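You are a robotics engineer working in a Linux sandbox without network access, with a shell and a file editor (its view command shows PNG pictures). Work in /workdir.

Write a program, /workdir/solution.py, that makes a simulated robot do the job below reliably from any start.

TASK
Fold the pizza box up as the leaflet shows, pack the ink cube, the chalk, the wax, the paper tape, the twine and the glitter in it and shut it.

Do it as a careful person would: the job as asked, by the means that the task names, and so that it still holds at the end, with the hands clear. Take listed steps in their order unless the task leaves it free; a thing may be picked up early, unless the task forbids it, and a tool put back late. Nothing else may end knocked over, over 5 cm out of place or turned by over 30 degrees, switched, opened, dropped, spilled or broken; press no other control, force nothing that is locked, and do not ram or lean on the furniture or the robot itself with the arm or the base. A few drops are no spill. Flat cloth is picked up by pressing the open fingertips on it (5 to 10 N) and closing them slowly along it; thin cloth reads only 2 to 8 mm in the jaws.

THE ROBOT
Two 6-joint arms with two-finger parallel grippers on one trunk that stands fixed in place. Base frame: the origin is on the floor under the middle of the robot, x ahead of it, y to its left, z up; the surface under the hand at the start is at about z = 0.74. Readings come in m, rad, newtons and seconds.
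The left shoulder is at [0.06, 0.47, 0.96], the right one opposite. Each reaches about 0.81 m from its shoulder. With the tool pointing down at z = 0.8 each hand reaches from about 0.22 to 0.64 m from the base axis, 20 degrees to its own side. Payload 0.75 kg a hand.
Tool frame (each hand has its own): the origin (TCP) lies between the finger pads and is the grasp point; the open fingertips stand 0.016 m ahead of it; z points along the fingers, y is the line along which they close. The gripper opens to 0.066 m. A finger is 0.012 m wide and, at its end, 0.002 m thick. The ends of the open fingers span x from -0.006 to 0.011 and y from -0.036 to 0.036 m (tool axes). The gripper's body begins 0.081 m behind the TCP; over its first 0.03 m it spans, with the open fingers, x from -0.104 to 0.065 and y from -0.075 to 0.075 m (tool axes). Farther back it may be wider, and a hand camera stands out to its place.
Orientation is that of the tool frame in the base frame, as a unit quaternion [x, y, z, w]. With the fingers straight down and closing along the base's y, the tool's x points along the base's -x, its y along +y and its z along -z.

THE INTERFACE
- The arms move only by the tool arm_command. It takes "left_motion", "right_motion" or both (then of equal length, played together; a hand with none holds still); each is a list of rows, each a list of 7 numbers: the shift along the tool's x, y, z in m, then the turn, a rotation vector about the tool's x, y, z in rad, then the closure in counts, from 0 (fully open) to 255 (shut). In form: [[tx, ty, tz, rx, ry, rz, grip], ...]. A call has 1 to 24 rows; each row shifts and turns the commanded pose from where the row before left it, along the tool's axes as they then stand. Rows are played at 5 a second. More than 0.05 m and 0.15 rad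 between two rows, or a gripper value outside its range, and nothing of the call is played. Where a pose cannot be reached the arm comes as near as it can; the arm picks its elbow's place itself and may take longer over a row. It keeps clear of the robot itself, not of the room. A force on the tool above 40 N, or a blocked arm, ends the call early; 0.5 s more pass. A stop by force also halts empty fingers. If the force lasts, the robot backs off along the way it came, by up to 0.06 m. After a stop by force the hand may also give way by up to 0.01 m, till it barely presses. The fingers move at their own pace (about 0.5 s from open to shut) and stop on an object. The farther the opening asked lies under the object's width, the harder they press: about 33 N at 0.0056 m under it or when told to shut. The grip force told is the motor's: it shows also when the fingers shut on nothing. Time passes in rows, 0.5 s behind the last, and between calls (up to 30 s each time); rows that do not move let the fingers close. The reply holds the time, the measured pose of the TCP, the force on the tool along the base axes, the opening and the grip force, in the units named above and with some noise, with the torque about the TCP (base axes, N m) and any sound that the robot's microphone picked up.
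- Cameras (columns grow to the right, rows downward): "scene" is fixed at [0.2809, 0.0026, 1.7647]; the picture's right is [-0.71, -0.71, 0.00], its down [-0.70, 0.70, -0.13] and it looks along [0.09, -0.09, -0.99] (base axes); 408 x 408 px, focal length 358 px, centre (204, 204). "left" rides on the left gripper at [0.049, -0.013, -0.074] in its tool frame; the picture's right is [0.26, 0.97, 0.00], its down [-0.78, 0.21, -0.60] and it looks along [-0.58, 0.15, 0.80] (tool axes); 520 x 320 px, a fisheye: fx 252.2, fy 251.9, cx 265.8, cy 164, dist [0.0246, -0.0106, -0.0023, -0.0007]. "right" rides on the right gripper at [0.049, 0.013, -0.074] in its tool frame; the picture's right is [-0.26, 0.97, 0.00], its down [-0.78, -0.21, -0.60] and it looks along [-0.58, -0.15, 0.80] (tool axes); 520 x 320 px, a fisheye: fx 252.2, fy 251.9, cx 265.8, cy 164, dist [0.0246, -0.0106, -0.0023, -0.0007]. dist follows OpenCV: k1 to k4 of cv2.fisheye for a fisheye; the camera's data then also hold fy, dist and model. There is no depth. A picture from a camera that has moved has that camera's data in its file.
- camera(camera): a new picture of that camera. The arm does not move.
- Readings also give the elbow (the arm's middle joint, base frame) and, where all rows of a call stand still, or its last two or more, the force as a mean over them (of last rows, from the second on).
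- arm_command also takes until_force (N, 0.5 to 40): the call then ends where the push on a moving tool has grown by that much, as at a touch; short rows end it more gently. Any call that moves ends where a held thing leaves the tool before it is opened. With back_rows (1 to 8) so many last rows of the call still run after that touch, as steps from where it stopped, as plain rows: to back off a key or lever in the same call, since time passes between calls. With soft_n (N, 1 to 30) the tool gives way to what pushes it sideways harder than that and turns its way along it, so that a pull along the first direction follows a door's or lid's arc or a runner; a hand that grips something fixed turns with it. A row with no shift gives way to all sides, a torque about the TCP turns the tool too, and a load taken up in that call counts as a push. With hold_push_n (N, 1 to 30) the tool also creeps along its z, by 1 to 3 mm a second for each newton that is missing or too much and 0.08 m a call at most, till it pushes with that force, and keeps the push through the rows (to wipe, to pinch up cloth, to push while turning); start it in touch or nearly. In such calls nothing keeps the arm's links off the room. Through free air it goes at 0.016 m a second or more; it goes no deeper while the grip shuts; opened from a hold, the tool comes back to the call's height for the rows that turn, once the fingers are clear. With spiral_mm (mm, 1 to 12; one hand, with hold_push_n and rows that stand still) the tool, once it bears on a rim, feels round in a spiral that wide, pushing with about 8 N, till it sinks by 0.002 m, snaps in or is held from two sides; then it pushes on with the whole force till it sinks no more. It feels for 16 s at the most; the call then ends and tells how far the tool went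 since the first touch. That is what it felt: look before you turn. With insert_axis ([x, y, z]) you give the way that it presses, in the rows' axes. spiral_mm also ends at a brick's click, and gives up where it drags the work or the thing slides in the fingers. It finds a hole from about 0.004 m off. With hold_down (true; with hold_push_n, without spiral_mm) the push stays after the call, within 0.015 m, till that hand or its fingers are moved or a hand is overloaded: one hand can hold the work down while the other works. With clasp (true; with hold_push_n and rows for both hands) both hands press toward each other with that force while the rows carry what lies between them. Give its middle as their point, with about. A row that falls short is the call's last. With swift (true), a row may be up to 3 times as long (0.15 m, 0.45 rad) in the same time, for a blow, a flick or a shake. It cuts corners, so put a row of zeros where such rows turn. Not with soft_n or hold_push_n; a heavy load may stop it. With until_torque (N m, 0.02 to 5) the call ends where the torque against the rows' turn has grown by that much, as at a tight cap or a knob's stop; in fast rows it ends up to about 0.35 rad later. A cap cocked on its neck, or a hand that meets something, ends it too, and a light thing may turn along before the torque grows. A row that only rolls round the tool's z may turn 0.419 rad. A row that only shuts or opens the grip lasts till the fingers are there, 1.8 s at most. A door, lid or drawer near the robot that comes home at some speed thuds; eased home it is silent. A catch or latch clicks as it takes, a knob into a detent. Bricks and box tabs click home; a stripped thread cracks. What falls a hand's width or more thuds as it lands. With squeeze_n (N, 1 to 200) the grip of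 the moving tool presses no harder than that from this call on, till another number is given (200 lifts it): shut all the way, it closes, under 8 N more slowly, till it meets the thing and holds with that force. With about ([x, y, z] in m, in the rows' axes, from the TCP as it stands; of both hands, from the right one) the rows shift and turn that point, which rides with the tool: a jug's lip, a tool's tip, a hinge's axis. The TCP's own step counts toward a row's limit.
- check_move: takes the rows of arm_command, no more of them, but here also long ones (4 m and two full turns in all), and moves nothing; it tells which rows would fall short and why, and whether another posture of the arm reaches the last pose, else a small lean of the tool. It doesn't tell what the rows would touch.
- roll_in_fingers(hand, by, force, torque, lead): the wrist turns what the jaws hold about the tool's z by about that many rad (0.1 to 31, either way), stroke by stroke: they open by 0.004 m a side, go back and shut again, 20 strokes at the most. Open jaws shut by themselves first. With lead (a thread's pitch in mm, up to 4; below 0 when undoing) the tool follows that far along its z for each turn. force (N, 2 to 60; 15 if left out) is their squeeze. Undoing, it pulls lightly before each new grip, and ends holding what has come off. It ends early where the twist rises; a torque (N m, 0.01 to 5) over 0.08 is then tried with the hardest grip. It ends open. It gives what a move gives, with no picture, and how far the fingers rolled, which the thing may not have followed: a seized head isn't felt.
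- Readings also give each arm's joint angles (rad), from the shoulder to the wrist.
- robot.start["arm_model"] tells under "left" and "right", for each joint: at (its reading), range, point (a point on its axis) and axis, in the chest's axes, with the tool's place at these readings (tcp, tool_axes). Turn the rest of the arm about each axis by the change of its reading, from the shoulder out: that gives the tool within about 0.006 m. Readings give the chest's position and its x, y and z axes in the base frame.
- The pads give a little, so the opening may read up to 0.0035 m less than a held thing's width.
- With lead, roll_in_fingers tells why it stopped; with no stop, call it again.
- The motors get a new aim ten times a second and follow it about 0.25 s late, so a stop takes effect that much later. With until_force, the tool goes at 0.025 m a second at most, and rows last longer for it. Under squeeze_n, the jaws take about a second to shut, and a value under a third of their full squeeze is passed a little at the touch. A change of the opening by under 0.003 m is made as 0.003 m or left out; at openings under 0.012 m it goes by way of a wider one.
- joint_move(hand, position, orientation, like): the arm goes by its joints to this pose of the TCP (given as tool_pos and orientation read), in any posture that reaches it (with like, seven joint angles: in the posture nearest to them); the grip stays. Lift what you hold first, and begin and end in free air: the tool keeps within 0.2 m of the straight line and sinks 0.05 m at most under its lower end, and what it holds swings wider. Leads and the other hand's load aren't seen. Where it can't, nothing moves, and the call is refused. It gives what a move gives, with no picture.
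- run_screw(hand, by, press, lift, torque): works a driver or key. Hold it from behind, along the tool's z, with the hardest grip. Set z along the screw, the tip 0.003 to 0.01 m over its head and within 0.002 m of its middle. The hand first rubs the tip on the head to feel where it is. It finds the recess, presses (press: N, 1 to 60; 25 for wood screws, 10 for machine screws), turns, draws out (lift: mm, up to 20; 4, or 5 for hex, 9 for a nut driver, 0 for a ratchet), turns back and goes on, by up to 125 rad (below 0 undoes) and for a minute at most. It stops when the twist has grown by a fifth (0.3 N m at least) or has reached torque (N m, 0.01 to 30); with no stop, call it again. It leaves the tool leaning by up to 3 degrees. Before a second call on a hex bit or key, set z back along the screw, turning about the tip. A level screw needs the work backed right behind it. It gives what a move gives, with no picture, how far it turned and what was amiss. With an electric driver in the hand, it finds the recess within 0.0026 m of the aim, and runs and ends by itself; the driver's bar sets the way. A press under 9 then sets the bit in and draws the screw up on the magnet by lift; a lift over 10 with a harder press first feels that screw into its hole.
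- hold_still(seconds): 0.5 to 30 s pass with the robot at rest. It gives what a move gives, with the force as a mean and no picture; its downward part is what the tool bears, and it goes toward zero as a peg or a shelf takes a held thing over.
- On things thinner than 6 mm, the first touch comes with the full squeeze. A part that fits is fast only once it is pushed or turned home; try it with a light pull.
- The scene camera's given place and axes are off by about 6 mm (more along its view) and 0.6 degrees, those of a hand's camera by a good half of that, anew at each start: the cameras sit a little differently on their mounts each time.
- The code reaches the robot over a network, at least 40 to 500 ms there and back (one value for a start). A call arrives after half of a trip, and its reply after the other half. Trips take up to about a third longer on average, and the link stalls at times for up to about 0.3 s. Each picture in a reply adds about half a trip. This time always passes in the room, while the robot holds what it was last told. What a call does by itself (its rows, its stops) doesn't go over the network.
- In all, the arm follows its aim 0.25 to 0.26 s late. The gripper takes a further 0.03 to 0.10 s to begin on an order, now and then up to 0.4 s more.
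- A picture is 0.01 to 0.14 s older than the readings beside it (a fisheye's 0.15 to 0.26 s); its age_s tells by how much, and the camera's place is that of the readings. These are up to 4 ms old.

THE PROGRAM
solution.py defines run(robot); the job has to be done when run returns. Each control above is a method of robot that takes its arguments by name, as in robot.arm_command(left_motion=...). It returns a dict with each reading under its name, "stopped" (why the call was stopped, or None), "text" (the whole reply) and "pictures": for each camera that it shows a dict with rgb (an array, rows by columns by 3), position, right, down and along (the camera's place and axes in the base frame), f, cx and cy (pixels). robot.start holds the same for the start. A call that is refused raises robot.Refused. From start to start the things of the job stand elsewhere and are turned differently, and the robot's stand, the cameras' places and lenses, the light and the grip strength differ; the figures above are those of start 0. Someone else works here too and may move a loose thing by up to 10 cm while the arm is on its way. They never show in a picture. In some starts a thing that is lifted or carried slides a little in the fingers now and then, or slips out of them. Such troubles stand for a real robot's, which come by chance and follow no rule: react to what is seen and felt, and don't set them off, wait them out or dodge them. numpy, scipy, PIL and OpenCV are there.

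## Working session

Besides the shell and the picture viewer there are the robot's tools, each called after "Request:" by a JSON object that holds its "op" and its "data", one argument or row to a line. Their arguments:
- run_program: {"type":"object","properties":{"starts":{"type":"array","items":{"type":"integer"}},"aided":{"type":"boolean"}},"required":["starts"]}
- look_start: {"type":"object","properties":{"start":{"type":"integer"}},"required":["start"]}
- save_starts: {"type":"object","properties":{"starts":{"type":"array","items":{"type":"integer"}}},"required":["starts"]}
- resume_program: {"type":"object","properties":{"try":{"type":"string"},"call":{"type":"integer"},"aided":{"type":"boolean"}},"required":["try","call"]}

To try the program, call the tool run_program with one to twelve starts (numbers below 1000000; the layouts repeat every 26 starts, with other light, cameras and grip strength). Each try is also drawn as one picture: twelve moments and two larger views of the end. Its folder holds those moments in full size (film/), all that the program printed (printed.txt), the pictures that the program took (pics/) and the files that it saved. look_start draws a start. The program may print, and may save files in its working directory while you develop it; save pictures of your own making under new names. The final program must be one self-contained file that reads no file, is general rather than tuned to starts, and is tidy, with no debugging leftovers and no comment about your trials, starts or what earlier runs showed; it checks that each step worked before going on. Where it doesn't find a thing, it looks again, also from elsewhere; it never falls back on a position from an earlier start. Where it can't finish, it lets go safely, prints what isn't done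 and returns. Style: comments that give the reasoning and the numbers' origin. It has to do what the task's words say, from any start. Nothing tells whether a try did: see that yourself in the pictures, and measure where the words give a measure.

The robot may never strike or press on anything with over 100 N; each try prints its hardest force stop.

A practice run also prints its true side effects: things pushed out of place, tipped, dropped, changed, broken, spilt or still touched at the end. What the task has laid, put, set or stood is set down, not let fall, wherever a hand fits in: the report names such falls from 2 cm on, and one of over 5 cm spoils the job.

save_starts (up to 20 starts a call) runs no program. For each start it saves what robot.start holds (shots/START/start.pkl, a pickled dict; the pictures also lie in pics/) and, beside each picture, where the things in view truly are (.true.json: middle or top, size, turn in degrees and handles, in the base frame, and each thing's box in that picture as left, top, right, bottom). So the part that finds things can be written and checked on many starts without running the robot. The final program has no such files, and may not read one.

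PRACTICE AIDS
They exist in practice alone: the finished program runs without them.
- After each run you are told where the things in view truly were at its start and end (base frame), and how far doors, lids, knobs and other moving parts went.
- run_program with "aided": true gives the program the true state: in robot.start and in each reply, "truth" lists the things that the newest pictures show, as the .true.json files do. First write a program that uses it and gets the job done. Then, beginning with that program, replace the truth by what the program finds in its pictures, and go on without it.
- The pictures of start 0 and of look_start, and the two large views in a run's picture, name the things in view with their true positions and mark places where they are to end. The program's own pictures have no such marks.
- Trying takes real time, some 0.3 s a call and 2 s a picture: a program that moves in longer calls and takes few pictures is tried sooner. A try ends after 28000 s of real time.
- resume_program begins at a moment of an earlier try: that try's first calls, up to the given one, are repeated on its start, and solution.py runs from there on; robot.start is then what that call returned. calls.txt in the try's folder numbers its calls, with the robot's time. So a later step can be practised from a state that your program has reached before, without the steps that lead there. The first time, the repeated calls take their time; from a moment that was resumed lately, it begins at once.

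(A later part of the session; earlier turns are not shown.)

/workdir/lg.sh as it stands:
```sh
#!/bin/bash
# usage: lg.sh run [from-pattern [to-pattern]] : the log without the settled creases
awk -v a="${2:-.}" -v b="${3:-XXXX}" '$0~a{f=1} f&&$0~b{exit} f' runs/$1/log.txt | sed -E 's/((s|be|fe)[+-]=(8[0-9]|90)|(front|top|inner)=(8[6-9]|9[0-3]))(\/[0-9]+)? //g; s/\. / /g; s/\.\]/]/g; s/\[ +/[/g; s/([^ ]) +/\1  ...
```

```bash
cd /workdir && cat src/70_job.py
```

```text
# ---------------------------------------------------------------- looking and getting about

class Workshop:
    """What the robot knows of the table, how it finds that out, and how the hands get about."""

    def __init__(self, robot):
        self.hands = Hands(robot)
        self.arms = list(self.hands.arms.values())
        self.estimate = Estimate(self.hands.arms)
        self.boards, self.leaflet = [], None
        self.casts = {"left": [], "right": [], "scene": []}
        self.loose, self.stowed = {}, {}                 # sightings of things: on the table, and in the box's own frame
        self.holder, self.pressure = None, HOLD          # the arm that presses the box down, and what it is told (N)

    @property
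    def box(self):
        return self.estimate.box()

    def clutter(self, but=None):
        """All that stands beside the box and in it."""
        boards = [line_of(corners[i], corners[i - 1], 0.005) for corners in self.boards for i in range(4)]
        things = [seen.foot + share * top_rim(thing)[0] @ about(UP, seen.yaw).T + UP * thing.height * MM
                  for thing, seen in self.things.items() if thing is not but for share in (1, 0.5)]
        leaflet = []
        if self.leaflet:                 # it leans back by a quarter of its height or more, and is 0.3 m high
            foot = line_of(*self.leaflet, 0.012)
            leaflet = [foot + h * (UP + 0.25 * toward(bearing(foot[-1] - foot[0]) - 90)) for h in np.arange(0, 0.3, 0.012)]
        return [Obstacle(np.vstack(parts), *room) for parts, room in
                ((boards, (0.005, -0.002)), (things, (0.008, 0.0)), (leaflet, (0.016, 0.005))) if parts]

    def obstacles(self, box, without=(), but=None):
        return self.clutter(but) + [Obstacle(box.standing([name for name in NAMES if name not in without]), 0.008)]

    def home(self, arm):
        """Over its own shoulder's side of the table, where it hides nothing from the scene camera."""
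        return Aim(np.array([0.28, arm.side * 0.5, 0.95]), attitude(0, 0, 0), OPEN)

    def travel(self, arm, end, more=()):
        """Bring a hand through free air to an aim, clear of the box, the other arm and any more obstacles."""
        if not arm.in_step:
            with suppress(self.hands.robot.Refused):
                self.hands.jump(arm, arm.now)
        other, start = self.hands.other(arm), arm.goal
        wide_berth = [obstacle.allowing(start) for obstacle in (
            *self.obstacles(self.box), arm_obstacle(other, [other.goal]), *more, Obstacle(self.box.standing(), 0.03))]

        def crossing(height, by_home):
            stops = [raised(a, max(0, TABLE_Z + height - a.p[2])) for a in (start, end)]
            stops[1:1] = [self.home(arm)] * by_home
            return stops[:1] + [aim for a, b in zip(stops, stops[1:]) for aim in swing(arm, a, b._replace(width=end.width))]

        def cost(way, limit):
            total = max(crowding(arm, line(a, b, 0.02), wide_berth[:-1], limit) for a, b in ((start, way[0]), (way[-1], end)))
            return total + crowding(arm, through(way, 0.012), wide_berth, limit - total)

        found = cheapest([(height / 2 + 0.3 * by_home, crossing(height, by_home))
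                          for height in (0, 0.08, 0.13, 0.18, 0.23) for by_home in (0, 1)], cost, 1, 2 * NO_ROOM)
        if not found:
            raise Failed(f"no free way for the {arm.name} hand")
        way = found[0][1]
        with suppress(FellShort):
            self.hands.follow({arm: line(start, way[0]) + way[1:] + line(way[-1], end)}, rest=1)
        if not arm.in_step or np.linalg.norm(arm.now.p - end.p) > 0.01:
            self.hands.jump(arm, end)
        self.estimate.drift(arm)

    def park(self, arm):
        if np.linalg.norm(arm.goal.p - self.home(arm).p) > 0.05:
            self.travel(arm, self.home(arm))

    def turn_to(self, arm, target, distance=0.1, roll=0, doubts=()):
        """Bring a hand's camera to where it shows the target beyond the open fingertips. The box may be in any of the
        states `doubts`."""
        card = Obstacle(np.vstack([self.box.bent(state).standing(carried_by(next(iter(state))) if state else NAMES) for state in ({}, *doubts)]), 0.03, 0.012)
        away, options = bearing(target - arm.chain.shoulder), []
        for lean, swerve, turned, more in product((10, 25, 40), (0, -30, 30), range(-180, 180, 45), (0, 0.04, 0.08)):
            R = attitude(away + swerve, lean, away + swerve + turned)
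            aim = Aim(target - R @ [-0.25, 0, 1] * (distance + more), R, OPEN)
            options.append((abs(wrap(swerve + turned - roll)) / 200 + lean / 300 + abs(swerve) / 300 + 5 * more, [aim]))
        self.park(self.hands.other(arm))
        _, aims = roomiest(arm, options, self.clutter() + [card])
        if aims is None:
            raise Failed(f"the {arm.name} hand finds no place to look from")
        self.travel(arm, aims[0], [card] if doubts else [])

    def shoot(self, camera):
        """A picture, from a hand only while that stands still, and its colours."""
        picture = self.hands.picture(camera)
        colours = Colours(picture, self.casts[camera])
        if camera != "scene" and self.hands.arms[camera].opening > OPEN - 0.001:
            self.estimate.see_fingers(camera, picture, colours)
        return picture, colours

    def look(self, arm, sought=(), reach=30):
        """Refine the belief by a hand's picture, and tell whether the box was made out in it. `sought` lists the
        states to try for creases that may lie far from the belief."""
        estimate, (picture, colours) = self.estimate, self.shoot(arm.name)
        before = estimate.mean.copy(), estimate.cov.copy()
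        loose = [name for state in sought[:1] for crease in state for name in carried_by(crease)]

        def misfits(box):
            """From above, a lid that stands open has much the outline of a shut one; its label tells them apart."""
            return lid_misfits(view, box, colours) if sought and "lid" in sought[0] else 0

        mean, cov, view, share = estimate.fit(arm.name, picture, colours, reach, [name for name in NAMES if name not in loose])
        if sought:
            box = estimate.box(mean)
            estimate.expect(max(sought, key=lambda state: edge_score(view, box.bent(state), colours, NAMES) - 3 * misfits(box.bent(state))), 3)
            mean, cov, view, share = estimate.fit(arm.name, picture, colours, reach)
        box = estimate.box(mean)
        made_out = share > 0.5 and misfits(box) < 10 and (not sought or edge_score(view, box, colours, loose) >= 6)
        estimate.believe(*((mean, cov) if made_out else before))
        return made_out

    def nearest_arm(self, point):
        return min(self.arms, key=lambda arm: np.linalg.norm(point - arm.chain.shoulder))

    def measure(self, sought, arm=None):
        """Find the angles of some creases: by a hand that is over them, else from other places."""
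        if arm and self.look(arm, sought):
            return
        self.withdraw()
        self.survey(sought)
        self.estimate.loosen(0.003, 1)                   # from above, a wrong angle passes for a shift of the box
        first = next(iter(sought[0]))
        for roll in (0, 70, -70):
            middle = self.box.on(first, RINGS[first].mean(0))
            self.turn_to(self.nearest_arm(middle), middle, 0.08, roll, some(sought, 12))
            if self.look(self.nearest_arm(middle), sought):
                return
        raise Failed(f"the {first} is not to be made out")

    def watch(self, turns_tried=range(-24, 25, 4), sought=()):
        """Find the box in a picture from the scene camera, as it is believed or in one of some states. Tells whether it
        is no longer where it was believed."""
        estimate, (picture, colours) = self.estimate, self.shoot("scene")
        view = estimate.view("scene", picture)
        found = [(*find_box(view, colours, self.box.bent(state), turns_tried), state) for state in ({}, *sought)]
        move, score, still, _, state = max(found, key=lambda find: find[3] - 50 * bool(find[4]))
        estimate.expect(state, 6)
        moved = score > still + 0.1 and score > 0.3
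        if moved:
            estimate.loosen(0.02, 6, move)
            estimate.believe(*estimate.fit("scene", picture, colours, 5)[:2])
        return moved

    def survey(self, sought=()):
        """With both hands out of the way, find all that is on the table."""
        for arm in self.arms:
            self.park(arm)
        self.watch(range(-60, 61, 3), some(sought, 5))
        estimate, (picture, colours) = self.estimate, self.shoot("scene")
        estimate.unsettle(sought[0] if sought else [], 10)
        mean, cov, view, share = estimate.fit("scene", picture, colours, 5)
        if share < 0.4:
            raise Failed("the box is not to be seen")
        estimate.believe(mean, cov)
        self.boards = find_boards(view, colours)
        self.leaflet = find_leaflet(view, colours, box_outlines(self.box) + self.boards) or self.leaflet
        for thing in THINGS:
            if thing not in self.stowed:
                places = [(corners.mean(0), 0.14) for corners in self.boards]
                seen = max((find_thing(view, colours, thing, *place) for place in places), key=lambda s: s.score, default=None)
                if seen is None or seen.score < 0.3:
                    seen = find_thing(view, colours, thing, np.array([0.42, 0, TABLE_Z]), 0.5)
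                self.loose[thing] = seen

    @property
    def things(self):
        """Where each thing is believed to be. Those in the box move with it."""
        box = self.box
        return {**self.loose, **{thing: seen._replace(foot=box.at(*seen.foot), yaw=seen.yaw + box.yaw) for thing, seen in self.stowed.items()}}

    def note(self, thing, seen):
        box = self.box
        self.stowed.pop(thing, None)
        self.loose[thing] = seen
        if depth_in("floor", box.local(seen.foot)) > 0:
            self.stowed[thing] = seen._replace(foot=box.local(seen.foot), yaw=seen.yaw - box.yaw)

    def packed(self, thing):
        """Whether a thing was last seen on the box's floor, clear of where the flap (x) and the wings (y) will go."""
        seen = self.things[thing]
        rim = self.box.local(seen.foot + top_rim(thing)[0] @ about(UP, seen.yaw).T)
        return seen.score > 0 and -52 < rim[:, 0].min() and rim[:, 0].max() < 64 and np.abs(rim[:, 1]).max() < 78

    def calibrate(self):
        """Learn each arm's errors from views of the flat blank, nearer and nearer and with the wrist turned."""
        for arm in self.arms:
            for x, distance, roll in ((30, 0.2, 0), (60, 0.14, 80), (-20, 0.11, -80), (20, 0.09, 0)):
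                self.turn_to(arm, self.box.at(x, 50 * arm.side, 0), distance, roll)
                self.look(arm, reach=45)

    # -- holding the box down

    def hold(self, arm, aims):
        """Press the box down with the shut fingertips; the aims were made for the box as it is believed now."""
        box = self.box
        self.travel(arm, aims[0])
        self.look(arm)
        self.holder, self.pressure = arm, HOLD
        self.press(arm, box.carry(aims, self.box)[-1])

    def press(self, arm, aim):
        """Come down on something and push as the aim asks, counting from where the fingers truly meet it."""
        near, way = line(arm.goal, raised(aim, 0.006)), unit(aim.push)
        self.hands.follow({arm: near + line(near[-1], aim._replace(push=None), 0.003) + [aim._replace(push=f * way) for f in (3, 6)]})
        arm.set_out(arm.now)
        self.hands.follow({arm: [staying(push) for push in np.linspace(8 * way, aim.push, 4)[1:]]})

    def braced(self, arm, aims):
        """Both hands' parts when one pushes on the box. The one that holds it down keeps its pressure up, and pushes
        back in the direction in which its turret is soft; the table's friction bears the rest."""
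        holder, hardest = self.holder, max((np.linalg.norm(aim.push) for aim in aims if aim.push is not None), default=0)
        wanted = np.clip(hardest + 10, HOLD - 4, HOLD)
        self.pressure = np.clip(self.pressure + 0.5 * (wanted - holder.force[2]), HOLD - 10, HOLD + 8)
        soft = unit(np.cross(UP, holder.goal.p - holder.chain.shoulder))
        backs = [0 if aim.push is None else -0.65 * aim.push @ soft for aim in aims]
        return {arm: aims, holder: [staying(back * soft - self.pressure * UP) for back in backs]}

    def push(self, arm, aims):
        self.hands.follow(self.braced(arm, aims))
        if self.holder.force[2] < 10:                    # the robot has let both hands go slack without a word
            self.hands.start_anew()
            raise Failed("the hands have lost their hold")

    def let_go(self):
        arm, self.holder = self.holder, None
        if arm:
            lifted = raised(arm.goal, 0.008)
            self.hands.follow({arm: [raised(arm.goal, 0.003), lifted] + line(lifted, backed(arm.goal, 0.06))})

    def withdraw(self):
        """After a mishap: ease all pushes, let go of any card and lift both hands straight out, over all that may stand."""
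        self.holder, top = None, TABLE_Z + (0.19 if self.box.angles["back"] > 20 else 0.1)
        for arm in self.arms:
            with suppress(Failed, self.hands.robot.Refused):
                here = arm.now._replace(width=min(OPEN, arm.opening + 0.012) if arm.opening > 0.001 else 0.0)
                if here.p[2] < top:
                    out = raised(backed(here, 0.02), 0.04)
                    self.hands.follow({arm: [here]}, rest=3, squeeze_n=200)
                    self.hands.move(arm, out, step=0.01)
                    self.hands.move(arm, raised(out, max(0, top - out.p[2])))
        self.estimate.loosen(0.01, 5)
        self.estimate.unsettle(self.estimate.bent(), 4)


# ---------------------------------------------------------------- planning

Plan = namedtuple("Plan", "total stroke helps box")
# The slides that are weighed: along x and y, and the turn in degrees.
SLIDES = np.array(list(product(np.arange(-8, 9) * 0.015, np.arange(-7, 8) * 0.015, range(-56, 57, 8))))
Slide = namedtuple("Slide", "move bow")


def slide_way(slide, count):
    """So many moves along a slide. Turning, the blank needs more depth than at either end, so the way may bow
    toward the robot."""
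    shares = np.linspace(0, 1, count)
    return np.outer(shares, slide.move) - np.outer(np.sin(np.pi * shares), [slide.bow, 0, 0])


def off_centre(y):
    """What it costs the packing when the box is not midway between the arms."""
    return 60 * np.maximum(0, np.abs(y) - 0.01)


def slid(points, box, moves):
    """Points that ride with the box, after each of these moves."""
    return (points - box.origin) @ turns(UP, np.radians(-moves[:, 2])) + (box.origin + moves * [1, 1, 0])[:, None]


def corners_of(points):
    """The points that span the others as seen from above."""
    return points[cv2.convexHull(np.float32(points[:, :2]), returnPoints=False)[:, 0]]


def strain(arm, options, box, moves):
    """For each move of the box, the rough cost of an arm's best option (price, aims): by its reach and the base plate."""
    best = np.full(len(moves), np.inf)
    for price, aims in options:
        wrists = slid(np.array([aim.p + aim.R @ arm.chain.wrist_in_tool for aim in aims]), box, moves)
        room = arm.chain.span - np.linalg.norm(wrists - arm.chain.shoulder, axis=-1).max(1)
        points = np.vstack([hand_points(aim) for aim in aims])
        gap = slid(corners_of(points[points[:, 2] < PLATE_Z + 0.01]), box, moves)[..., 0].min(1) - PLATE_X
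        pushes = [slid(np.array([aim.p, aim.p + aim.push]), box, moves) for aim in aims if aim.push is not None]
        lag = np.max([arm.chain.lag(ends[:, 0], ends[:, 1] - ends[:, 0]) for ends in pushes], 0, initial=0)
        best = np.minimum(best, price + tight(room / 0.03) + tight(gap / 0.02) + overtaxed(lag))
    return best


class Planner(Workshop):
    """Picks the stroke for each step, and slides the box to where both hands have room for it."""

    def __init__(self, robot):
        super().__init__(robot)
        self.tried = Counter()                           # how often each manner of stroke has been begun

    def plan(self, box, strokes):
        """The stroke, with the other hand's part in it, that leaves the most room with the box in this pose."""
        best, still = Plan(NO_ROOM, None, None, box), self.obstacles(box, strokes[0].touches)
        # Card may lie under the base plate's overhang, but it cannot rise there.
        overhung = tight((strokes[0].card(box)[:, 0].min() - PLATE_X) / 0.015)
        good = [pair for arm in self.arms for pair in cheapest([(s.price + overhung, s) for s in strokes if s.arm is arm],
                                                               lambda s, limit: crowding(arm, s.outline(box), still, limit), 3)]
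        for total, stroke in sorted(good, key=lambda pair: pair[0]):
            other, helps = self.hands.other(stroke.arm), []
            for options, card, working in stroke.helps(box, other) if total < best.total else []:
                obstacles = [arm_obstacle(stroke.arm, working), Obstacle(card, 0.008)] + still[:-1]
                more, aims = roomiest(other, options, obstacles, best.total - total)
                total, helps = total + more, helps + [aims]
            if total < best.total:
                best = Plan(total, stroke, helps, box)
        return best

    def gaps(self, box, moves):
        """For each move, the room (m) between the box and all beside it. Flat card can pass 4 cm under the base plate."""
        others = np.vstack([obstacle.points for obstacle in self.clutter()])
        others = others[(others[:, 2] < TABLE_Z + 0.03) & (np.abs(box.local(others)[:, :2]) > [69, 86]).any(1)][::2]
        seen_from_box = np.float32((others - box.origin - moves[:, None] * [1, 1, 0]) @ turns(UP, np.radians(moves[:, 2])) + box.origin)
        gaps = [slid(corners_of(points), box, moves)[..., 0].min(1) - PLATE_X + under
                for points, under in ((np.vstack(box_outlines(box)), 0.04), (box.standing(), -0.01)) if len(points)]
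        for names in (carried_by("lid"), set(NAMES) - set(carried_by("lid"))):
            points = np.vstack([box.on(name, RINGS[name]) for name in names])
            points = np.float32(points[points[:, 2] < TABLE_Z + 0.04, :2])
            if len(points) > 20:
                hull = cv2.approxPolyDP(cv2.convexHull(points), 0.001, True)[:, 0]
                normals = np.float32([unit([b[1] - a[1], a[0] - b[0]]) for a, b in zip(hull, np.roll(hull, -1, 0))])
                gaps.append((seen_from_box[..., :2] @ normals.T - (normals * hull).sum(1)).max(-1).min(-1))
        return np.min(gaps, 0)

    def grip_for(self, box, slide):
        """The cost, the arm and the aim for pinching a side wall and sliding the box by it."""
        best, lid = (NO_ROOM, None, None), Obstacle(box.standing(carried_by("back")), 0.008)
        for arm in self.arms:
            if box.angles["side" + arm.mark] > 65:
                options = []
                for price, aim in side_grips(box, arm):
                    way = [box.carry([aim], box.slid(move))[0] for move in slide_way(slide, 4)]
                    options.append((price + lid.price(hand_gap(aim, lid.points)), [raised(aim, 0.05), *way, raised(way[-1], 0.05)]))
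                total, aims = roomiest(arm, options, self.clutter(), best[0])
                best = (total, arm, aims[1]) if aims else best
        return best

    def better_place(self, strokes, now, centred):
        """The slide after which a step costs least, if that is under what it costs now."""
        box = self.box

        def guess(moves):
            least = np.inf
            for arm in {stroke.arm for stroke in strokes}:
                own, other = [s for s in strokes if s.arm is arm], self.hands.other(arm)
                helps = min(own, key=lambda s: s.price).helps(box, other)
                least = np.minimum(least, strain(arm, [(s.price, s.outline(box)) for s in own], box, moves)
                                   + sum(strain(other, options[::max(1, len(options) // 40) | 1], box, moves) for options, _, _ in helps))
            return least + centred * off_centre(box.origin[1] + moves[:, 1])

        return self.best_slide(guess, lambda move: self.plan(box.slid(move), strokes).total
                               + centred * off_centre(box.origin[1] + move[1]), now)

    def best_slide(self, guess, cost, now):
        """The slide with the least cost(move), if that is under the cost now. guess(moves) ranks many moves roughly."""
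        box = self.box
        gaps, least = self.gaps(box, SLIDES), min(0.003, self.gaps(box, np.zeros((1, 3)))[0] - 0.002)
        moves, gaps = SLIDES[gaps > least], gaps[gaps > least]
        # Square and midway between the arms, the box is more likely to suit the steps after this one, too.
        rough = (guess(moves) + 0.5 * tight((gaps - least) / (0.016 - least)) + np.abs(box.origin[1] + moves[:, 1])
                 + np.abs(box.yaw + moves[:, 2]) / 150 + 0.3 * np.linalg.norm(moves[:, :2], axis=1))
        best, tried = (now, None), []
        for move in moves[np.argsort(rough)[:300]]:
            if len(tried) >= (3 if best[0] < 1.5 else 10):
                break
            if any((np.abs(move - old) < [0.02, 0.02, 10]).all() for old in tried):
                continue
            slides = (Slide(move, bow) for bow in (0, 0.015, 0.03, 0.045))
            slide = next((slide for slide in slides if self.gaps(box, slide_way(slide, 12)).min() > least), None)
            if slide:
                tried.append(move)
                effort = 0.3 + 0.3 * self.grip_for(box, slide)[0]
                if effort < 1.2:
                    total = cost(move) + effort
                    best = (total, slide) if total < best[0] else best
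        return best[1]

    def slide(self, slide):
        """Take the box by a side wall and slide it over the table."""
        hands, planned = self.hands, self.box
        _, arm, grip = self.grip_for(planned, slide)
        self.park(hands.other(arm))
        self.arrive(arm, raised(grip._replace(width=OPEN), 0.05))
        box, end = self.box, planned.slid(slide.move)
        grip, = planned.carry([grip], box)
        move = np.array([*(end.origin - box.origin)[:2], end.yaw - box.yaw])
        hands.move(arm, grip, step=0.015)
        hands.follow({arm: [grip._replace(width=0.0)]}, rest=4, squeeze_n=15)
        if arm.opening < 0.0005:
            raise Failed("the fingers missed the side wall")
        way = slide_way(slide._replace(move=move), 6 + int(max((np.linalg.norm(move[:2]) + slide.bow) / 0.01, abs(move[2]) / 3)))
        hands.follow({arm: [box.carry([grip._replace(width=0.0)], box.slid(step))[0] for step in way]})
        self.estimate.loosen(0.005, 3, move)
        hands.follow({arm: [arm.goal._replace(width=0.03)]}, rest=2, squeeze_n=200)
        hands.move(arm, raised(arm.goal._replace(width=OPEN), 0.05), rest=1)
        self.look(arm)

    def arrive(self, arm, aim):
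        """Go to where a hand starts work on the box, and make sure that the box is still there."""
        self.travel(arm, aim)
        if self.watch():
            raise Failed("the box has been moved")
        if not self.look(arm):
            raise Failed(f"the {arm.name} hand does not make out the box")

    def arrange(self, strokes, centred=False):
        """The plan for a step, with the box slid to a better place if the room is scant here."""
        for stroke in strokes:                           # what has failed is best tried in another way
            stroke.price += 0.3 * self.tried[stroke.manner]
        plan = self.plan(self.box, strokes)
        for enough in (1.4, 2.0):
            cost = plan.total + centred * off_centre(self.box.origin[1])
            slide = self.better_place(strokes, cost, centred) if cost > enough else None
            if slide is None:
                break
            self.slide(slide)
            plan = self.plan(self.box, strokes)
        if plan.stroke is None:
            raise NoRoom("the hands have no room for it")
        return plan

    def get_ready(self, strokes):
        """Plan a step, hold the box down and bring the working hand over its start."""
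        self.let_go()
        plan = self.arrange(strokes)
        arm = plan.stroke.arm
        self.tried[plan.stroke.manner] += 1
        self.park(arm)
        self.hold(self.hands.other(arm), plan.box.carry(plan.helps[0], self.box))
        self.arrive(arm, plan.stroke.outline(self.box)[0])
        return plan
```

```bash
cd /workdir && for s in 8 14 16 13; do echo "== $s"; grep -nE "PRINT|!!" runs/092_start$s/log.txt | cut -c1-220; done; cat src/50_hands.py; grep -n "def run_on" -A14 src/20_arm.py
```

```text
== 8
247:   !! call 287 heard click, click
320:   !! call 364 arm_command stopped: stopped in row 1 (right hand): the force on the tool passed its limit at 40 N (the readings are from after the stop) (hand on the other arm); the comm
321:PRINT fold the left wing up: stopped in row 1 (right hand): the force on the tool passed its limit at 40 N (the readings are from after the stop) (hand on the other arm)
544:PRINT The box is folded, packed and shut.
== 14
244:   !! call 285 heard click, click
307:   !! call 352 arm_command stopped: stopped in row 3 (right hand): the force on the tool passed its limit at 40 N (the readings are from after the stop) (hand on the other arm); the comm
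308:PRINT fold the right wing up: stopped in row 3 (right hand): the force on the tool passed its limit at 40 N (the readings are from after the stop) (hand on the other arm)
551:PRINT The box is folded, packed and shut.
== 16
43:   !! call 54 arm_command stopped: stopped in row 2 (left hand): the force on the tool passed its limit at 40 N (the readings are from after the stop); the commanded pose is now the mea
44:PRINT fold the right side up: stopped in row 2 (left hand): the force on the tool passed its limit at 40 N (the readings are from after the stop)
95:   !! call 115 arm_command stopped: stopped in row 4 (right hand): the force on the tool passed its limit at 40 N (the readings are from after the stop); the commanded pose is now the me
96:PRINT fold the left side up: stopped in row 4 (right hand): the force on the tool passed its limit at 40 N (the readings are from after the stop)
272:   !! call 328 arm_command stopped: stopped in row 2 (right hand): the force on the tool passed its limit at 40 N (the readings are from after the stop); the commanded pose is now the me
273:PRINT roll the front wall over and lock it: stopped in row 2 (right hand): the force on the tool passed its limit at 40 N (the readings are from after the stop)
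327:   !! call 395 heard click, click
607:PRINT The box is folded, packed and shut.
== 13
197:PRINT raise the front wall: not as it should be yet
278:   !! call 315 heard click, click
403:PRINT fold the lid's flap up: not as it should be yet
423:PRINT fold the lid's flap up: not as it should be yet
630:PRINT The box is folded, packed and shut.


# ---------------------------------------------------------------- moving

def line(start, end, step=0.03):
    """Aims on the straight way from one aim to another, the last included."""
    rotation = turn_of(end.R @ start.R.T)
    count = int(max(np.linalg.norm(end.p - start.p) / step, np.linalg.norm(rotation) / 0.12)) + 1
    return [Aim(start.p + (end.p - start.p) * s, turn(rotation * s) @ start.R,
                start.width + (end.width - start.width) * s, end.push) for s in np.arange(1, count + 1) / count]


def swing(arm, start, end):
    """Aims on the way that turns each joint evenly from one aim to another."""
    (a, b), _ = arm.chain.solve(np.array([start.p, end.p]), np.array([start.R, end.R]))
    count = int(np.abs(b - a).max() / 0.11) + 1
    places, axes, _, _ = arm.chain.links(np.linspace(a, b, count + 1)[1:])
    return [Aim(p, R, end.width) for p, R in zip(places, axes)]


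def raised(aim, height):
    return Aim(aim.p + UP * height, aim.R, aim.width)


def backed(aim, distance):
    return Aim(aim.p - aim.R[:, 2] * distance, aim.R, aim.width)


def staying(push):
    """The aim of a hand that stays where it is and only changes its push."""
    return Aim(None, None, None, push)


def through(aims, step=0.03):
    """Aims on the straight ways from each of these aims to the next."""
    return [aim for start, end in zip(aims, aims[1:]) for aim in line(start, end, step)]


class Hands:
    """Both arms and the robot that moves them."""

    def __init__(self, robot):
        self.robot = robot
        self.arms = {name: Arm(name, robot.start) for name in ("left", "right")}
        self.left, self.right = self.arms["left"], self.arms["right"]
        self.heard = ""

    def other(self, arm):
        return self.right if arm is self.left else self.left

    def take(self, reply):
        for arm in self.arms.values():
            arm.read(reply)
        self.heard += reply.get("heard") or ""
        return reply

    def jump(self, arm, aim):
        """Go to an aim in free air by the robot's own planner. This also sets the command to a known pose."""
        arm.restart(arm.solve([aim])[0][0] - arm.offset)
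        at, axes, _, _ = arm.chain.links(arm.command, np.zeros(3))
        self.take(self.robot.joint_move(hand=arm.name, position=at.tolist(),
                                        orientation=Rotation.from_matrix(axes).as_quat().tolist(),
                                        like=np.insert(arm.command, 2, 0.0).tolist()))
        arm.in_step = True

    def follow(self, paths, rest=0, **options):
        """Play a list of aims for one or both arms together, one a row, then `rest` rows that stand still."""
        commands = {arm: arm.commands(aims) for arm, aims in paths.items()}
        rows = []
        for i in range(max(map(len, commands.values())) + rest):
            due = {arm: c[min(i, len(c) - 1)] for arm, c in commands.items()}
            sizes = [np.linalg.norm(arm.step(q), axis=1) / [0.045, 0.135] for arm, (q, _) in due.items()]
            for left in range(int(np.max(sizes)) + 1, 0, -1):
                rows.append({arm: (arm.row(arm.command + (q - arm.command) / left, width), arm.command) for arm, (q, width) in due.items()})
        for i in range(0, len(rows), 24):
            motions = {arm.name + "_motion": [row[arm][0] for row in rows[i:i + 24]] for arm in paths}
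            reply = self.take(self.robot.arm_command(**motions, **options))
            if reply["stopped"]:
                self.start_anew()
                raise (Slipped if "left the tool" in reply["stopped"] else Failed)(reply["stopped"].split(";")[0])
            short = re.search(r"(\w+ hand) out of reach.*?row (\d+)", reply["text"])
            if short:                                # that row was the last one played
                for arm, (_, command) in rows[i + int(short[2]) - 1].items():
                    arm.set_out(arm.now)
                    arm.command, arm.in_step = command, False
                raise FellShort(f"the {short[1]} fell short")

    def start_anew(self):
        """After a stop the robot has dropped both commands, and goes on from about where the hands are."""
        for arm in self.arms.values():
            arm.restart(arm.q)

    def rub(self, paths, rest=0, **options):
        """Play aims along which card may come between the pads and leave them again. The robot takes that for a slip
        and ends the call, so the calls are kept short."""
        count = max(map(len, paths.values()))
        for i in range(0, count, 4):
            with suppress(Slipped):
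                self.follow({arm: aims[i:i + 4] for arm, aims in paths.items()}, rest * (i + 4 >= count), **options)

    def move(self, arm, *aims, step=0.03, **options):
        """Go straight from aim to aim."""
        self.follow({arm: through([arm.goal, *aims], step)}, **options)

    def wait(self, seconds):
        self.take(self.robot.hold_still(seconds=seconds))

    def picture(self, camera):
        return self.robot.camera(camera=camera)["pictures"][camera]
145:    def run_on(self, aim):
146-        """Where the hand gets to if what it pushes against gives way."""
147-        q = self.solve([aim])[0][0]
148-        return Aim(*self.chain.links(q + self.chain.give(q, aim.push))[:2], aim.width)
149-
150-    def commands(self, aims):
151-        """Joint commands and openings that make the soft joints follow the aims and push as they ask. The fingers
152-        obey about one row sooner than the arm, so they are told one row later."""
153-        if aims[0].p is None:                  # stay, and only change the push
154-            return [(self.drive(aim.push), self.width) for aim in aims]
155-        postures, room = self.solve(aims)
156-        if room < -0.007:
157-            raise Failed(f"the {self.name} hand cannot reach {np.round(aims[-1].p, 3)}")
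158-        there, out = self.wanted, []
159-        for q, aim in zip(postures, aims):
```

```bash
cd /workdir && ./lg.sh 092_start8 | sed -n 296,326p; echo; ./lg.sh 092_start14 | sed -n 288,312p
```

```text
 [338] let_go l [183 63 43] lag [3 -4 -5] F [9 -7 -8] o 0 | w-=99 [-5.6 1.9 0.4]
[338] plan wing+ left 1.78 st=164 sw=0 flip=1 up= end=167 [277 51 -1] [array([164., -32., 7])] 9.0s
 [341] travel r [166 -73 48] lag [2 0 -4] F [2 1 3] o 0 | w-=99 [-5.6 1.9 0.4]
[342] look r True 0.87 err [-5.1 2.6 0.3] w-=99/100 0.3s
 [343] hold r [165 -28 7] lag [1 5 0] F [-6 -5 11] o 0 | w-=99 [-7.1 1.6 0.3]
 [344] hold r [165 -28 7] lag [0 0 -0] F [-10 -11 32] o 0 | w-=99 [-7.1 1.6 0.3]
 [345] travel l [164 82 39] lag [-0 -3 -4] F [-9 8 2] o 66 | w-=99 [-7.1 0.6 0.3]
[347] look l True 0.91 err [-5.9 0.4 0.2] w-=99/100 0.3s
 [348] catch_edge l [166 81 3] lag [2 0 -1] F [-12 15 16] o 66 r [165 -28 7] lag [0 0 -0] F [0 -3 26] o 0 | w-=99 [-5.9 0.4 0.2]
 [349] catch_edge l [167 78 4] lag [3 -2 -1] F [4 16 -1] o 66 r [165 -28 7] lag [0 -0 -0] F [4 -8 29] o 0 | w-=99 [-5.9 0.4 0.2]
 [350] lift_edge l [167 78 4] lag [3 -0 -0] F [9 12 -3] o 66 r [165 -28 7] lag [0 -0 -0] F [5 -7 27] o 0 | w-=99 [-5.9 0.4 0.2]
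 [351] lift_edge l [167 78 4] lag [3 -0 -0] F [13 10 -3] o 66 r [165 -28 7] lag [0 -0 -0] F [4 -7 26] o 0 | w-=99 [-5.9 0.4 0.2]
 [352] lift_edge l [166 78 4] lag [2 0 -0] F [-1 21 -6] o 66 r [165 -28 7] lag [0 -0 -0] F [9 -6 28] o 0 | w-=99 [-5.9 0.4 0.2]
 [353] lift_edge l [167 78 5] lag [3 -1 0] F [7 14 -7] o 66 r [165 -28 7] lag [0 -0 -0] F [-1 -14 30] o 0 | w+=2 w-=99 [-5.9 0.4 0.2]
 [354] lift_edge l [167 78 5] lag [3 -0 -0] F [-2 22 -8] o 66 r [165 -29 7] lag [0 -1 -0] F [8 -7 27] o 0 | w+=2 w-=99 [-5.9 0.4 0.2]
 [355] lift_edge l [167 77 6] lag [3 -0 1] F [9 14 -8] o 66 r [165 -29 7] lag [1 -1 -0] F [5 -8 29] o 0 | w+=5 w-=99 [-5.9 0.4 0.2]
 [356] lift_edge l [168 77 7] lag [4 -0 0] F [-4 25 -8] o 66 r [165 -29 7] lag [1 -1 -0] F [6 -9 28] o 0 | w+=6 w-=99 [-5.9 0.4 1.2]
 [357] lift_edge l [168 77 8] lag [4 -0 1] F [0 21 -8] o 66 r [165 -29 7] lag [1 -1 -1] F [6 -9 29] o 0 | w+=8 w-=99 [-5.9 0.4 1.2]
 [358] lift_edge l [168 77 8] lag [4 -0 1] F [-1 23 -9] o 66 r [165 -29 7] lag [1 -1 -1] F [5 -10 28] o 0 | w+=9 w-=99 [-5.9 0.4 1.2]
 [359] lift_edge l [169 76 9] lag [5 -1 1] F [0 22 -8] o 66 r [165 -29 7] lag [1 -1 -0] F [5 -11 30] o 0 | w+=10 w-=99 [-5.9 0.4 1.2]
 [360] lift_edge l [169 76 11] lag [5 -1 2] F [-4 25 -8] o 66 r [166 -29 7] lag [1 -2 -1] F [7 -10 26] o 0 | w+=14 w-=99 [-6.9 0.4 1.2]
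 [361] lift_edge l [170 75 12] lag [6 -1 2] F [-2 23 -7] o 66 r [166 -30 7] lag [1 -2 -0] F [5 -10 30] o 0 | w+=16 w-=99 [-6.9 0.4 1.2]
 [362] lift_edge l [171 75 13] lag [7 -1 2] F [-2 23 -7] o 66 r [166 -30 7] lag [1 -2 -0] F [2 -11 27] o 0 | w+=18 w-=99 [-6.9 -0.6 1.2]
 [363] lift_edge l [172 73 18] lag [8 -2 6] F [-2 22 -5] o 66 r [166 -31 7] lag [2 -3 -0] F [2 -11 27] o 0 | w+=27 w-=99 [-7.9 -0.6 2.2]
 !! call 364 arm_command stopped: stopped in row 1 (right hand): the force on the tool passed its limit at 40 N (the readings are from after the stop) (hand on the other arm); the comm
PRINT fold the left wing up: stopped in row 1 (right hand): the force on the tool passed its limit at 40 N (the readings are from after the stop) (hand on the other arm)
[364] WITHDRAW 
 [365] withdraw l [150 26 39] lag [0 0 0] F [-4 3 0] o 66 | w+=44 w-=99 [-9.9 0.4 1.2]
 [366] withdraw l [149 30 95] lag [-0 1 -4] F [0 -1 -7] o 66 | w+=44 w-=99 [-9.9 0.4 1.2]
 [367] withdraw l [150 30 97] lag [0 -0 -3] F [2 0 -7] o 66 | w+=44 w-=99 [-9.9 0.4 1.2]
 [368] withdraw r [167 -30 7] lag [0 -0 -0] F [1 1 0] o 0 | w+=44 w-=99 [-9.9 0.4 1.2]

 [332] lift_edge l [164 85 53] lag [0 1 -0] F [13 -12 -4] o 66 | w+=26 [2.1 -0.1 -0.4]
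[332] lifted 22 LOST w+=26 be-=85
[333] look l ['wing+'] True 0.93 err [2 -0.6 -0.3] w+=26/28 0.5s
 [335] bend_flap l [156 49 13] lag [-8 -3 -2] F [-9 11 8] o 24 r [163 -27 3] lag [0 -1 -1] F [3 -2 26] o 0 | w+=156 [2 -0.6 -0.3]
 [336] bend_flap l [157 47 9] lag [-7 -3 -3] F [-7 6 7] o 24 r [163 -27 3] lag [0 -1 -1] F [4 -0 24] o 0 | w+=167 [2 -0.6 -0.3]
 [338] bend_flap l [164 79 64] lag [0 2 1] F [-0 0 -7] o 24 r [163 -27 3] lag [0 -1 -1] F [-2 -4 25] o 0 | w+=96 [2 -0.6 -0.3]
 [339] bend_flap l [165 78 65] lag [1 2 2] F [3 -2 -6] o 66 | w+=96 [2 -0.6 -0.3]
[340] look l ['wing+'] True 0.90 err [2.9 -0.3 -0.6] w+=96/95 0.6s
== [340] t=787 cpu=91 fold the right wing up
 [341] let_go r [153 -63 46] lag [0 1 -1] F [12 9 -6] o 0 | w+=96 [2.9 -0.3 -0.6]
[341] plan wing- right 1.30 st=164 sw=30 flip=-1 up= end=167 [324 3 8] [array([184., 12., 6])] 1.2s
 [343] travel l [183 55 49] lag [-2 3 -2] F [2 -1 4] o 0 | w+=96 [2.9 -0.3 -0.6]
[344] look l True 0.90 err [2.4 -0.3 -0.6] w+=96/96 0.3s
 [345] hold l [182 13 7] lag [-2 0 1] F [-6 6 12] o 0 | w+=96 [2.4 -0.3 -0.6]
 [346] hold l [182 12 6] lag [-0 -0 -0] F [8 -6 25] o 0 | w+=96 [2.4 -0.3 -0.6]
 [347] travel r [166 -79 45] lag [-3 6 -1] F [-8 -9 4] o 66 | w+=96 [2.4 -0.3 -0.6]
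[349] look r True 0.92 err [2.5 -0.2 -0.6] w+=96/96 0.3s
 [350] catch_edge r [168 -79 8] lag [-0 2 2] F [-11 -16 12] o 66 l [182 12 6] lag [-0 0 -0] F [3 -3 25] o 0 | w+=96 [2.5 -0.2 -0.6]
 [351] catch_edge r [127 -17 11] lag [-41 64 4] F [1 2 -5] o 66 l [181 12 7] lag [-1 -0 0] F [16 -3 25] o 0 | w+=96 [2.5 -0.2 -0.6]
 !! call 352 arm_command stopped: stopped in row 3 (right hand): the force on the tool passed its limit at 40 N (the readings are from after the stop) (hand on the other arm); the comm
PRINT fold the right wing up: stopped in row 3 (right hand): the force on the tool passed its limit at 40 N (the readings are from after the stop) (hand on the other arm)
[352] WITHDRAW 
 [353] withdraw l [185 18 7] lag [0 -0 0] F [2 -0 1] o 0 | w+=96 [-0.5 -5.2 -0.6]
 [354] withdraw l [184 30 59] lag [-1 -1 -2] F [12 -8 -8] o 0 | w+=96 [-0.5 -5.2 -0.6]
 [355] withdraw l [184 31 97] lag [-1 -1 -3] F [-0 0 -8] o 0 | w+=96 [-0.5 -5.2 -0.6]
```

```bash
cd /workdir && cat src/20_arm.py src/25_hull.py
```

```text
# ---------------------------------------------------------------- arms

TIP = np.array([3.5, 0.0, 16.0]) * MM    # middle of the fingertips' edge in the tool frame
OPEN = 0.066
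JOINTS = [0, 1, 3, 4, 5, 6]              # the third of the seven readings is a joint that does not exist
# The servo stops short of its aim by its friction and hangs below it by the arm's weight. Both were fitted to steps
# in free air: rad, and rad for each N m of weight, with three masses (kg) at the elbow, the wrist and the gripper.
MASSES = np.array([0.6, 0.8, 1.0])
FRICTION = np.array([2.4, 2.5, 4.0, 3.4, 4.0, 3.3]) * 1e-3
FRICTION_BY_WEIGHT = np.array([0.0, 1.2, 0.8, 0.0, 0.0, 0.0]) * 1e-3
SAG_BY_WEIGHT = np.array([0.0, 2.1, 1.65, 0.0, 0.0, 0.0]) * 1e-3
STIFFNESS = np.array([74.0, 265.0, 285.0, 51.0, 130.0, 15.0])   # N m/rad, from pushes on the table
LAG = 0.067                              # m; from about 0.075 m behind its command an arm counts as blocked

# Where the middle of the fingertips is to be, the tool's axes, the opening, and the force (N) to push with there.
Aim = namedtuple("Aim", "p R width push", defaults=[None])


class Chain:
    """Kinematics of one arm, from the model that the robot gives: a turret, two links and a ball wrist."""

    def __init__(self, model, chest, chest_axes):
        frame = np.array(chest_axes).T
        self.low, self.high = np.array(model["range"])[JOINTS].T
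        self.points = np.array(model["point"])[JOINTS] @ frame.T + chest
        self.axes = np.array([frame @ unit(a) for a in np.array(model["axis"])[JOINTS]])
        self.tcp = frame @ model["tcp"] + chest
        self.tool = frame @ Rotation.from_matrix(np.array(model["tool_axes"]).T).as_matrix()
        self.tcp, self.tool, self.points, self.axes = self.links(-np.array(model["at"])[JOINTS], np.zeros(3))
        self.shoulder, elbow, wrist = self.points[[1, 2, 4]]
        self.wrist_in_tool = self.tool.T @ (wrist - self.tcp) - TIP
        self.down = -np.sign(self.axes[0, 2]) * self.axes[0]
        self.ahead = np.cross(self.down, self.axes[1])
        # The two links as complex numbers in the arm's plane: real part outward, imaginary part downward.
        plane = self.ahead + 1j * self.down
        self.upper, self.fore = (elbow - self.shoulder) @ plane, (wrist - elbow) @ plane
        self.span = abs(self.upper) + abs(self.fore) - 0.008       # the robot will not stretch the arm fully

    def links(self, q, point=TIP):
        """For joint angles (..., 6): a point of the tool, the tool's axes, and each joint's point and axis."""
        R, t, points, axes = np.broadcast_to(np.eye(3), q.shape[:-1] + (3, 3)), 0.0, [], []
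        for i in range(6):
            points.append(R @ self.points[i] + t)
            axes.append(R @ self.axes[i])
            R = R @ turns(self.axes[i], q[..., i])
            t = points[i] - R @ self.points[i]
        tool = R @ self.tool
        return R @ self.tcp + t + tool @ point, tool, np.stack(points, -2), np.stack(axes, -2)

    def jacobian(self, q, point=TIP):
        p, _, points, axes = self.links(q, point)
        return np.cross(axes, p - points).T

    def give(self, q, push):
        """How far the soft joints yield when the fingertips push with a force, or with as much of it as they may."""
        if push is None:
            return np.zeros(6)
        J = self.jacobian(q)
        most = LAG / np.maximum(0.6, np.linalg.norm(J, axis=0))
        return np.clip(J.T @ push / STIFFNESS, -most, most)

    def lag(self, p, push):
        """How far the turret, by far the softest joint, would let the fingertips at p fall behind under a push."""
        lever = p - self.shoulder
        return np.abs(np.cross(lever, push)[..., 2]) / STIFFNESS[0] * np.maximum(0.6, np.linalg.norm(lever[..., :2], axis=-1))

    def weight(self, q):
        """The torque of the arm's own weight on each joint."""
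        p, R, points, axes = self.links(q)
        masses = np.array([points[2], points[4], p - 0.14 * R[:, 2]])
        carried = np.arange(6) < np.array([[2], [4], [6]])
        return -9.8 * MASSES @ (np.cross(axes, masses[:, None] - points)[..., 2] * carried)

    def solve(self, p, R):
        """Joint angles, elbow up and wrist bent down, for poses of the fingertips; and the room (m; 1 rad counts as
        0.1 m) that is left to the arm's reach, its joint limits and the straight wrist."""
        wrist = p + R @ self.wrist_in_tool - self.shoulder
        ahead, aside = wrist @ self.ahead, wrist @ np.cross(self.axes[0], self.ahead)
        target = np.hypot(ahead, aside) + 1j * (wrist @ self.down)
        a, b = abs(self.upper), abs(self.fore)
        bend = np.arccos(np.clip((abs(target) ** 2 - a * a - b * b) / (2 * a * b), -1, 1))
        q1, q3 = np.arctan2(aside, ahead), bend - np.angle(self.fore / self.upper)
        q2 = np.angle(target / (self.upper + self.fore * np.exp(1j * q3)))
        arm = turns(self.axes[0], q1) @ turns(self.axes[1], q2 + q3)
        basis = np.array([np.cross(self.axes[4], self.axes[3]), self.axes[4], self.axes[3]])
        M = basis @ np.swapaxes(arm, -1, -2) @ R @ self.tool.T @ basis.T
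        q = np.stack([q1, q2, q3, np.arctan2(M[..., 1, 2], M[..., 0, 2]), np.arccos(np.clip(M[..., 2, 2], -1, 1)),
                      np.arctan2(M[..., 2, 1], -M[..., 2, 0]) * np.sign(self.axes[5] @ self.axes[3])], -1)
        limits = np.minimum(np.minimum(q - self.low, self.high - q).min(-1) - 0.12, q[..., 4] - 0.2)
        return q, np.minimum(self.span - abs(target), 0.1 * limits)


class Arm:
    """One arm. Poses are those of the fingertips, as they truly lie."""

    def __init__(self, name, start):
        self.name = name
        self.side, self.mark = (1, "+") if name == "left" else (-1, "-")
        self.chain = Chain(start["arm_model"][name], start["chest position"], start["chest axes"])
        self.offset = np.zeros(6)              # true joint angles minus their readings
        self.width = OPEN
        self.read(start)
        self.restart(self.q)

    def restart(self, q):
        self.wanted = q.copy()                 # the readings that the last aim asks for
        self.way = np.zeros(6)                 # which way each joint last moved
        self.command = self.drive(None)        # joint angles of the pose that the robot was last told
        self.in_step = False                   # whether those are known exactly

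    def set_out(self, aim):
        """Take the next aim as a step from this one, so that the friction is made up for in that direction."""
        self.wanted, self.way = self.solve([aim])[0][0] - self.offset, np.zeros(6)

    def drive(self, push):
        """The command that holds the wanted angles against weight and friction and pushes with a force."""
        weight = self.chain.weight(self.wanted)
        command = self.wanted - SAG_BY_WEIGHT * weight + self.way * (FRICTION + FRICTION_BY_WEIGHT * np.abs(weight))
        return command + self.chain.give(self.wanted, push)

    def read(self, reply):
        q = np.array(reply[self.name + "_joint angles"])[JOINTS]
        # The joint readings are rounded to 1 mrad; the position reading is finer.
        at, J = self.chain.links(q, np.zeros(3))[0], self.chain.jacobian(q, np.zeros(3))
        self.q = q + J.T @ np.linalg.solve(J @ J.T + 0.02 * np.eye(3), reply[self.name + "_tool_pos"] - at)
        self.opening = reply[self.name + "_opening"]
        self.force = np.array(reply[self.name + "_wrist_force"])

    @property
    def now(self):
        return Aim(*self.chain.links(self.q + self.offset)[:2], self.opening)

    @property
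    def goal(self):
        return Aim(*self.chain.links(self.wanted + self.offset)[:2], self.width)

    def solve(self, aims):
        """Joint angles for a list of aims and the least room that they leave."""
        q, room = self.chain.solve(np.array([a.p for a in aims]), np.array([a.R for a in aims]))
        flips = len(q) > 1 and np.abs(np.diff(q, axis=0)).max() > 3.0       # a joint would pass its stop
        return q, -1.0 if flips else room.min()

    def run_on(self, aim):
        """Where the hand gets to if what it pushes against gives way."""
        q = self.solve([aim])[0][0]
        return Aim(*self.chain.links(q + self.chain.give(q, aim.push))[:2], aim.width)

    def commands(self, aims):
        """Joint commands and openings that make the soft joints follow the aims and push as they ask. The fingers
        obey about one row sooner than the arm, so they are told one row later."""
        if aims[0].p is None:                  # stay, and only change the push
            return [(self.drive(aim.push), self.width) for aim in aims]
        postures, room = self.solve(aims)
        if room < -0.007:
            raise Failed(f"the {self.name} hand cannot reach {np.round(aims[-1].p, 3)}")
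        there, out = self.wanted, []
        for q, aim in zip(postures, aims):
            self.wanted = q - self.offset
            moves = np.abs(self.wanted - there) > 0.001
            self.way = np.where(moves, np.sign(self.wanted - there), self.way)
            there = np.where(moves, self.wanted, there)
            out.append((self.drive(aim.push), self.width))
            self.width = aim.width
        return out if out[-1][1] == self.width else out + [(out[-1][0], self.width)]

    def step(self, command):
        """The shift and turn, in the tool's axes, from the last command to this one."""
        p, R, _, _ = self.chain.links(np.array([self.command, command]), np.zeros(3))
        return R[0].T @ (p[1] - p[0]), turn_of(R[0].T @ R[1])

    def row(self, command, width):
        shift, rotation = self.step(command)
        self.command = command
        return [*map(float, shift), *map(float, rotation), int(round(255 * np.clip(1 - width / OPEN, 0, 1)))]


# ---------------------------------------------------------------- room

# The gripper's outline (mm; h is the height behind the fingertips), felt out with check_move at the base plate.
FINGER_H = np.array([0.0, 16, 36, 56, 66, 90]) * MM
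FINGER_THICK = np.array([2.0, 8.5, 16.5, 24, 25.5, 28.5]) * MM
FINGER_FRONT = np.array([5.2, 8.5, 11.5, 17.5, 24.5, 28.5]) * MM
FINGER_BACK = np.array([5.2, 10.5, 18, 25.5, 29, 30]) * MM
# Rail, motor and wrist, hand camera, and the block on the tool's back: lowest and highest corner (x, y, h).
BODY = np.array([[(-32, -75, 92), (32, 75, 130)], [(-36, -36, 100), (36, 36, 250)],
                 [(25, -28, 88), (62, 28, 135)], [(-119, -26, 110), (-30, 26, 175)]]) * MM
BODY_POINTS = np.vstack([block(low, high, 0.035) for low, high in BODY])
FOREARM = 0.04
# The base plate overhangs the table; the robot refuses to come nearer to it than this.
PLATE_X, PLATE_Z = 0.176, 0.837
PLATE_EDGE = np.array([(PLATE_X, y, PLATE_Z) for y in np.arange(-0.5, 0.5, 0.008)])
FLIP = np.array([1, 1, -1])


@lru_cache(maxsize=200)
def finger_points(width, height=FINGER_H[-1], count=10):
    """Points on the fingers' edges up to this height behind their tips (tool axes, from the middle of the tips)."""
    h = np.linspace(0, height, count)
    xs = (np.interp(h, FINGER_H, FINGER_FRONT), -np.interp(h, FINGER_H, FINGER_BACK))
    ys = (width / 2 + 0 * h, width / 2 + np.interp(h, FINGER_H, FINGER_THICK))
    return np.vstack([np.c_[x, side * y, -h] for x, y, side in product(xs, ys, (1, -1))])


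def hand_points(aim):
    return aim.p + np.vstack([finger_points(aim.width), BODY_POINTS * FLIP]) @ aim.R.T


def arm_points(arm, aims):
    """Points on the hand and the forearm at these aims."""
    joints = arm.chain.links(arm.solve(aims)[0])[2]
    ring = np.vstack([np.eye(3), -np.eye(3)]) * FOREARM
    forearm = [j[4] + (j[2] - j[4]) * s + ring for j in joints for s in np.linspace(0, 0.6, 6)]
    return np.vstack([hand_points(aim) for aim in aims] + forearm)


def hand_gap(aim, points):
    """About how far the nearest of the points stays from the hand; below 0 inside it."""
    local = (points - aim.p) @ aim.R * FLIP
    x, y, h = local.T
    local = local[(np.abs(x + 0.03) < 0.125) & (np.abs(y) < 0.11) & (np.abs(h - 0.125) < 0.16)].T
    if not local.size:
        return 0.035
    x, y, h = local[0], np.abs(local[1]) - aim.width / 2, local[2]
    finger = np.max([x - np.interp(h, FINGER_H, FINGER_FRONT), -x - np.interp(h, FINGER_H, FINGER_BACK),
                     -y, y - np.interp(h, FINGER_H, FINGER_THICK), -h, h - FINGER_H[-1]], 0)
    body = np.maximum(BODY[:, 0, :, None] - local, local - BODY[:, 1, :, None]).max(1)
    return min(finger.min(), body.min(), 0.035)


NO_ROOM = 3.0


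def tight(share):
    """The cost of having only this share of the room that is wanted: up to 1, and beyond all limits with none."""
    return np.maximum(0.0, 1 - share) ** 2 + 2 * NO_ROOM * (share < 0)


def overtaxed(lag):
    return tight((1.6 * LAG - lag) / (0.7 * LAG))


def crowding(arm, aims, obstacles, limit=np.inf):
    """How tight it gets for an arm along the aims: 0 with all the room it wants, NO_ROOM or more where it would touch
    or not reach. The reckoning ends early once the limit is passed."""
    postures, room = arm.solve(aims)
    if room < 0:
        return np.inf
    own = np.array([hand_points(aim) for aim in aims])
    cost = tight(room / 0.015) + tight((own[:, -len(BODY_POINTS):, 2].min() - TABLE_Z) / 0.02)
    cost += overtaxed(max((arm.chain.lag(aim.p, aim.push) for aim in aims if aim.push is not None), default=0))
    for obstacle in obstacles:
        if cost < limit:
            cost += obstacle.cost(aims, own)
    if cost < limit:
        joints = arm.chain.links(postures)[2]
        cost += sum(obstacle.forearm_cost(joints[:, 4], joints[:, 2]) for obstacle in obstacles)
    if cost < limit and (own[..., ::2] - [PLATE_X, PLATE_Z]).max(-1).min() < 0.07:
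        # The robot keeps its commands clear of itself: off the true pose by the joints' offsets and by any push.
        told = postures - arm.offset + [arm.chain.give(q, aim.push) for q, aim in zip(postures, aims)]
        told = np.vstack([np.linspace(a, b, int(np.abs(b - a).max() / 0.15) + 1, endpoint=False) for a, b in zip(told, told[1:])] + [told[-1]])
        told = [Aim(p, R, max(aim.width for aim in aims)) for p, R in zip(*arm.chain.links(told)[:2])]
        cost += tight(min(min(hand_gap(aim, PLATE_EDGE), np.max(hand_points(aim)[:, ::2] - [PLATE_X, PLATE_Z], 1).min())
                          for aim in told) / 0.008)
    return cost


class Obstacle:
    """Points that a hand and its forearm are to stay clear of: by `wanted` if they can, and by `least` at any rate."""

    def __init__(self, points, wanted, least=0.0):
        self.points, self.wanted, self.least = points, wanted, least
        self.low, self.high = points.min(0, initial=np.inf) - wanted, points.max(0, initial=-np.inf) + wanted
        self.tall = points[points[:, 2] > TABLE_Z + 0.06][::3]

    def allowing(self, aim):
        """The same for a hand that has to get away from this aim, however near it is."""
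        return Obstacle(self.points, self.wanted, min(self.least, hand_gap(aim, self.points) - 0.002))

    def price(self, gap):
        return tight((gap - self.least) / (self.wanted - self.least))

    def cost(self, aims, own):
        """For a hand at these aims, where it has the points `own`."""
        near = ((own.max(1) > self.low) & (own.min(1) < self.high)).all(1)
        return self.price(min((hand_gap(aim, self.points) for aim, look in zip(aims, near) if look), default=np.inf))

    def forearm_cost(self, wrists, elbows):
        to, bone = self.tall[:, None] - wrists, elbows - wrists
        along = np.clip((to * bone).sum(-1) / (bone * bone).sum(-1), 0, 1)
        return self.price(np.linalg.norm(to - along[..., None] * bone, axis=-1).min(initial=np.inf) - FOREARM)


def arm_obstacle(arm, aims):
    return Obstacle(arm_points(arm, aims), 0.028, 0.005)


def roomiest(arm, options, obstacles, limit=NO_ROOM):
    """The total cost and the aims of the best of some pairs (price, aims); no aims if none stays under the limit."""
    return (cheapest(options, lambda aims, left: crowding(arm, aims, obstacles, left), 1, limit) + [(np.inf, None)])[0]


def cheapest(options, cost, count=1, limit=NO_ROOM):
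    """The best few (total, option) of pairs (price, option), where cost(option, limit) >= 0 adds to the price."""
    best = []
    for price, option in sorted(options, key=lambda pair: pair[0]):
        if price >= limit:
            break
        total = price + cost(option, limit - price)
        if total < limit:
            best = sorted(best + [(total, option)], key=lambda pair: pair[0])[:count]
            limit = best[-1][0] if len(best) == count else limit
    return best
```

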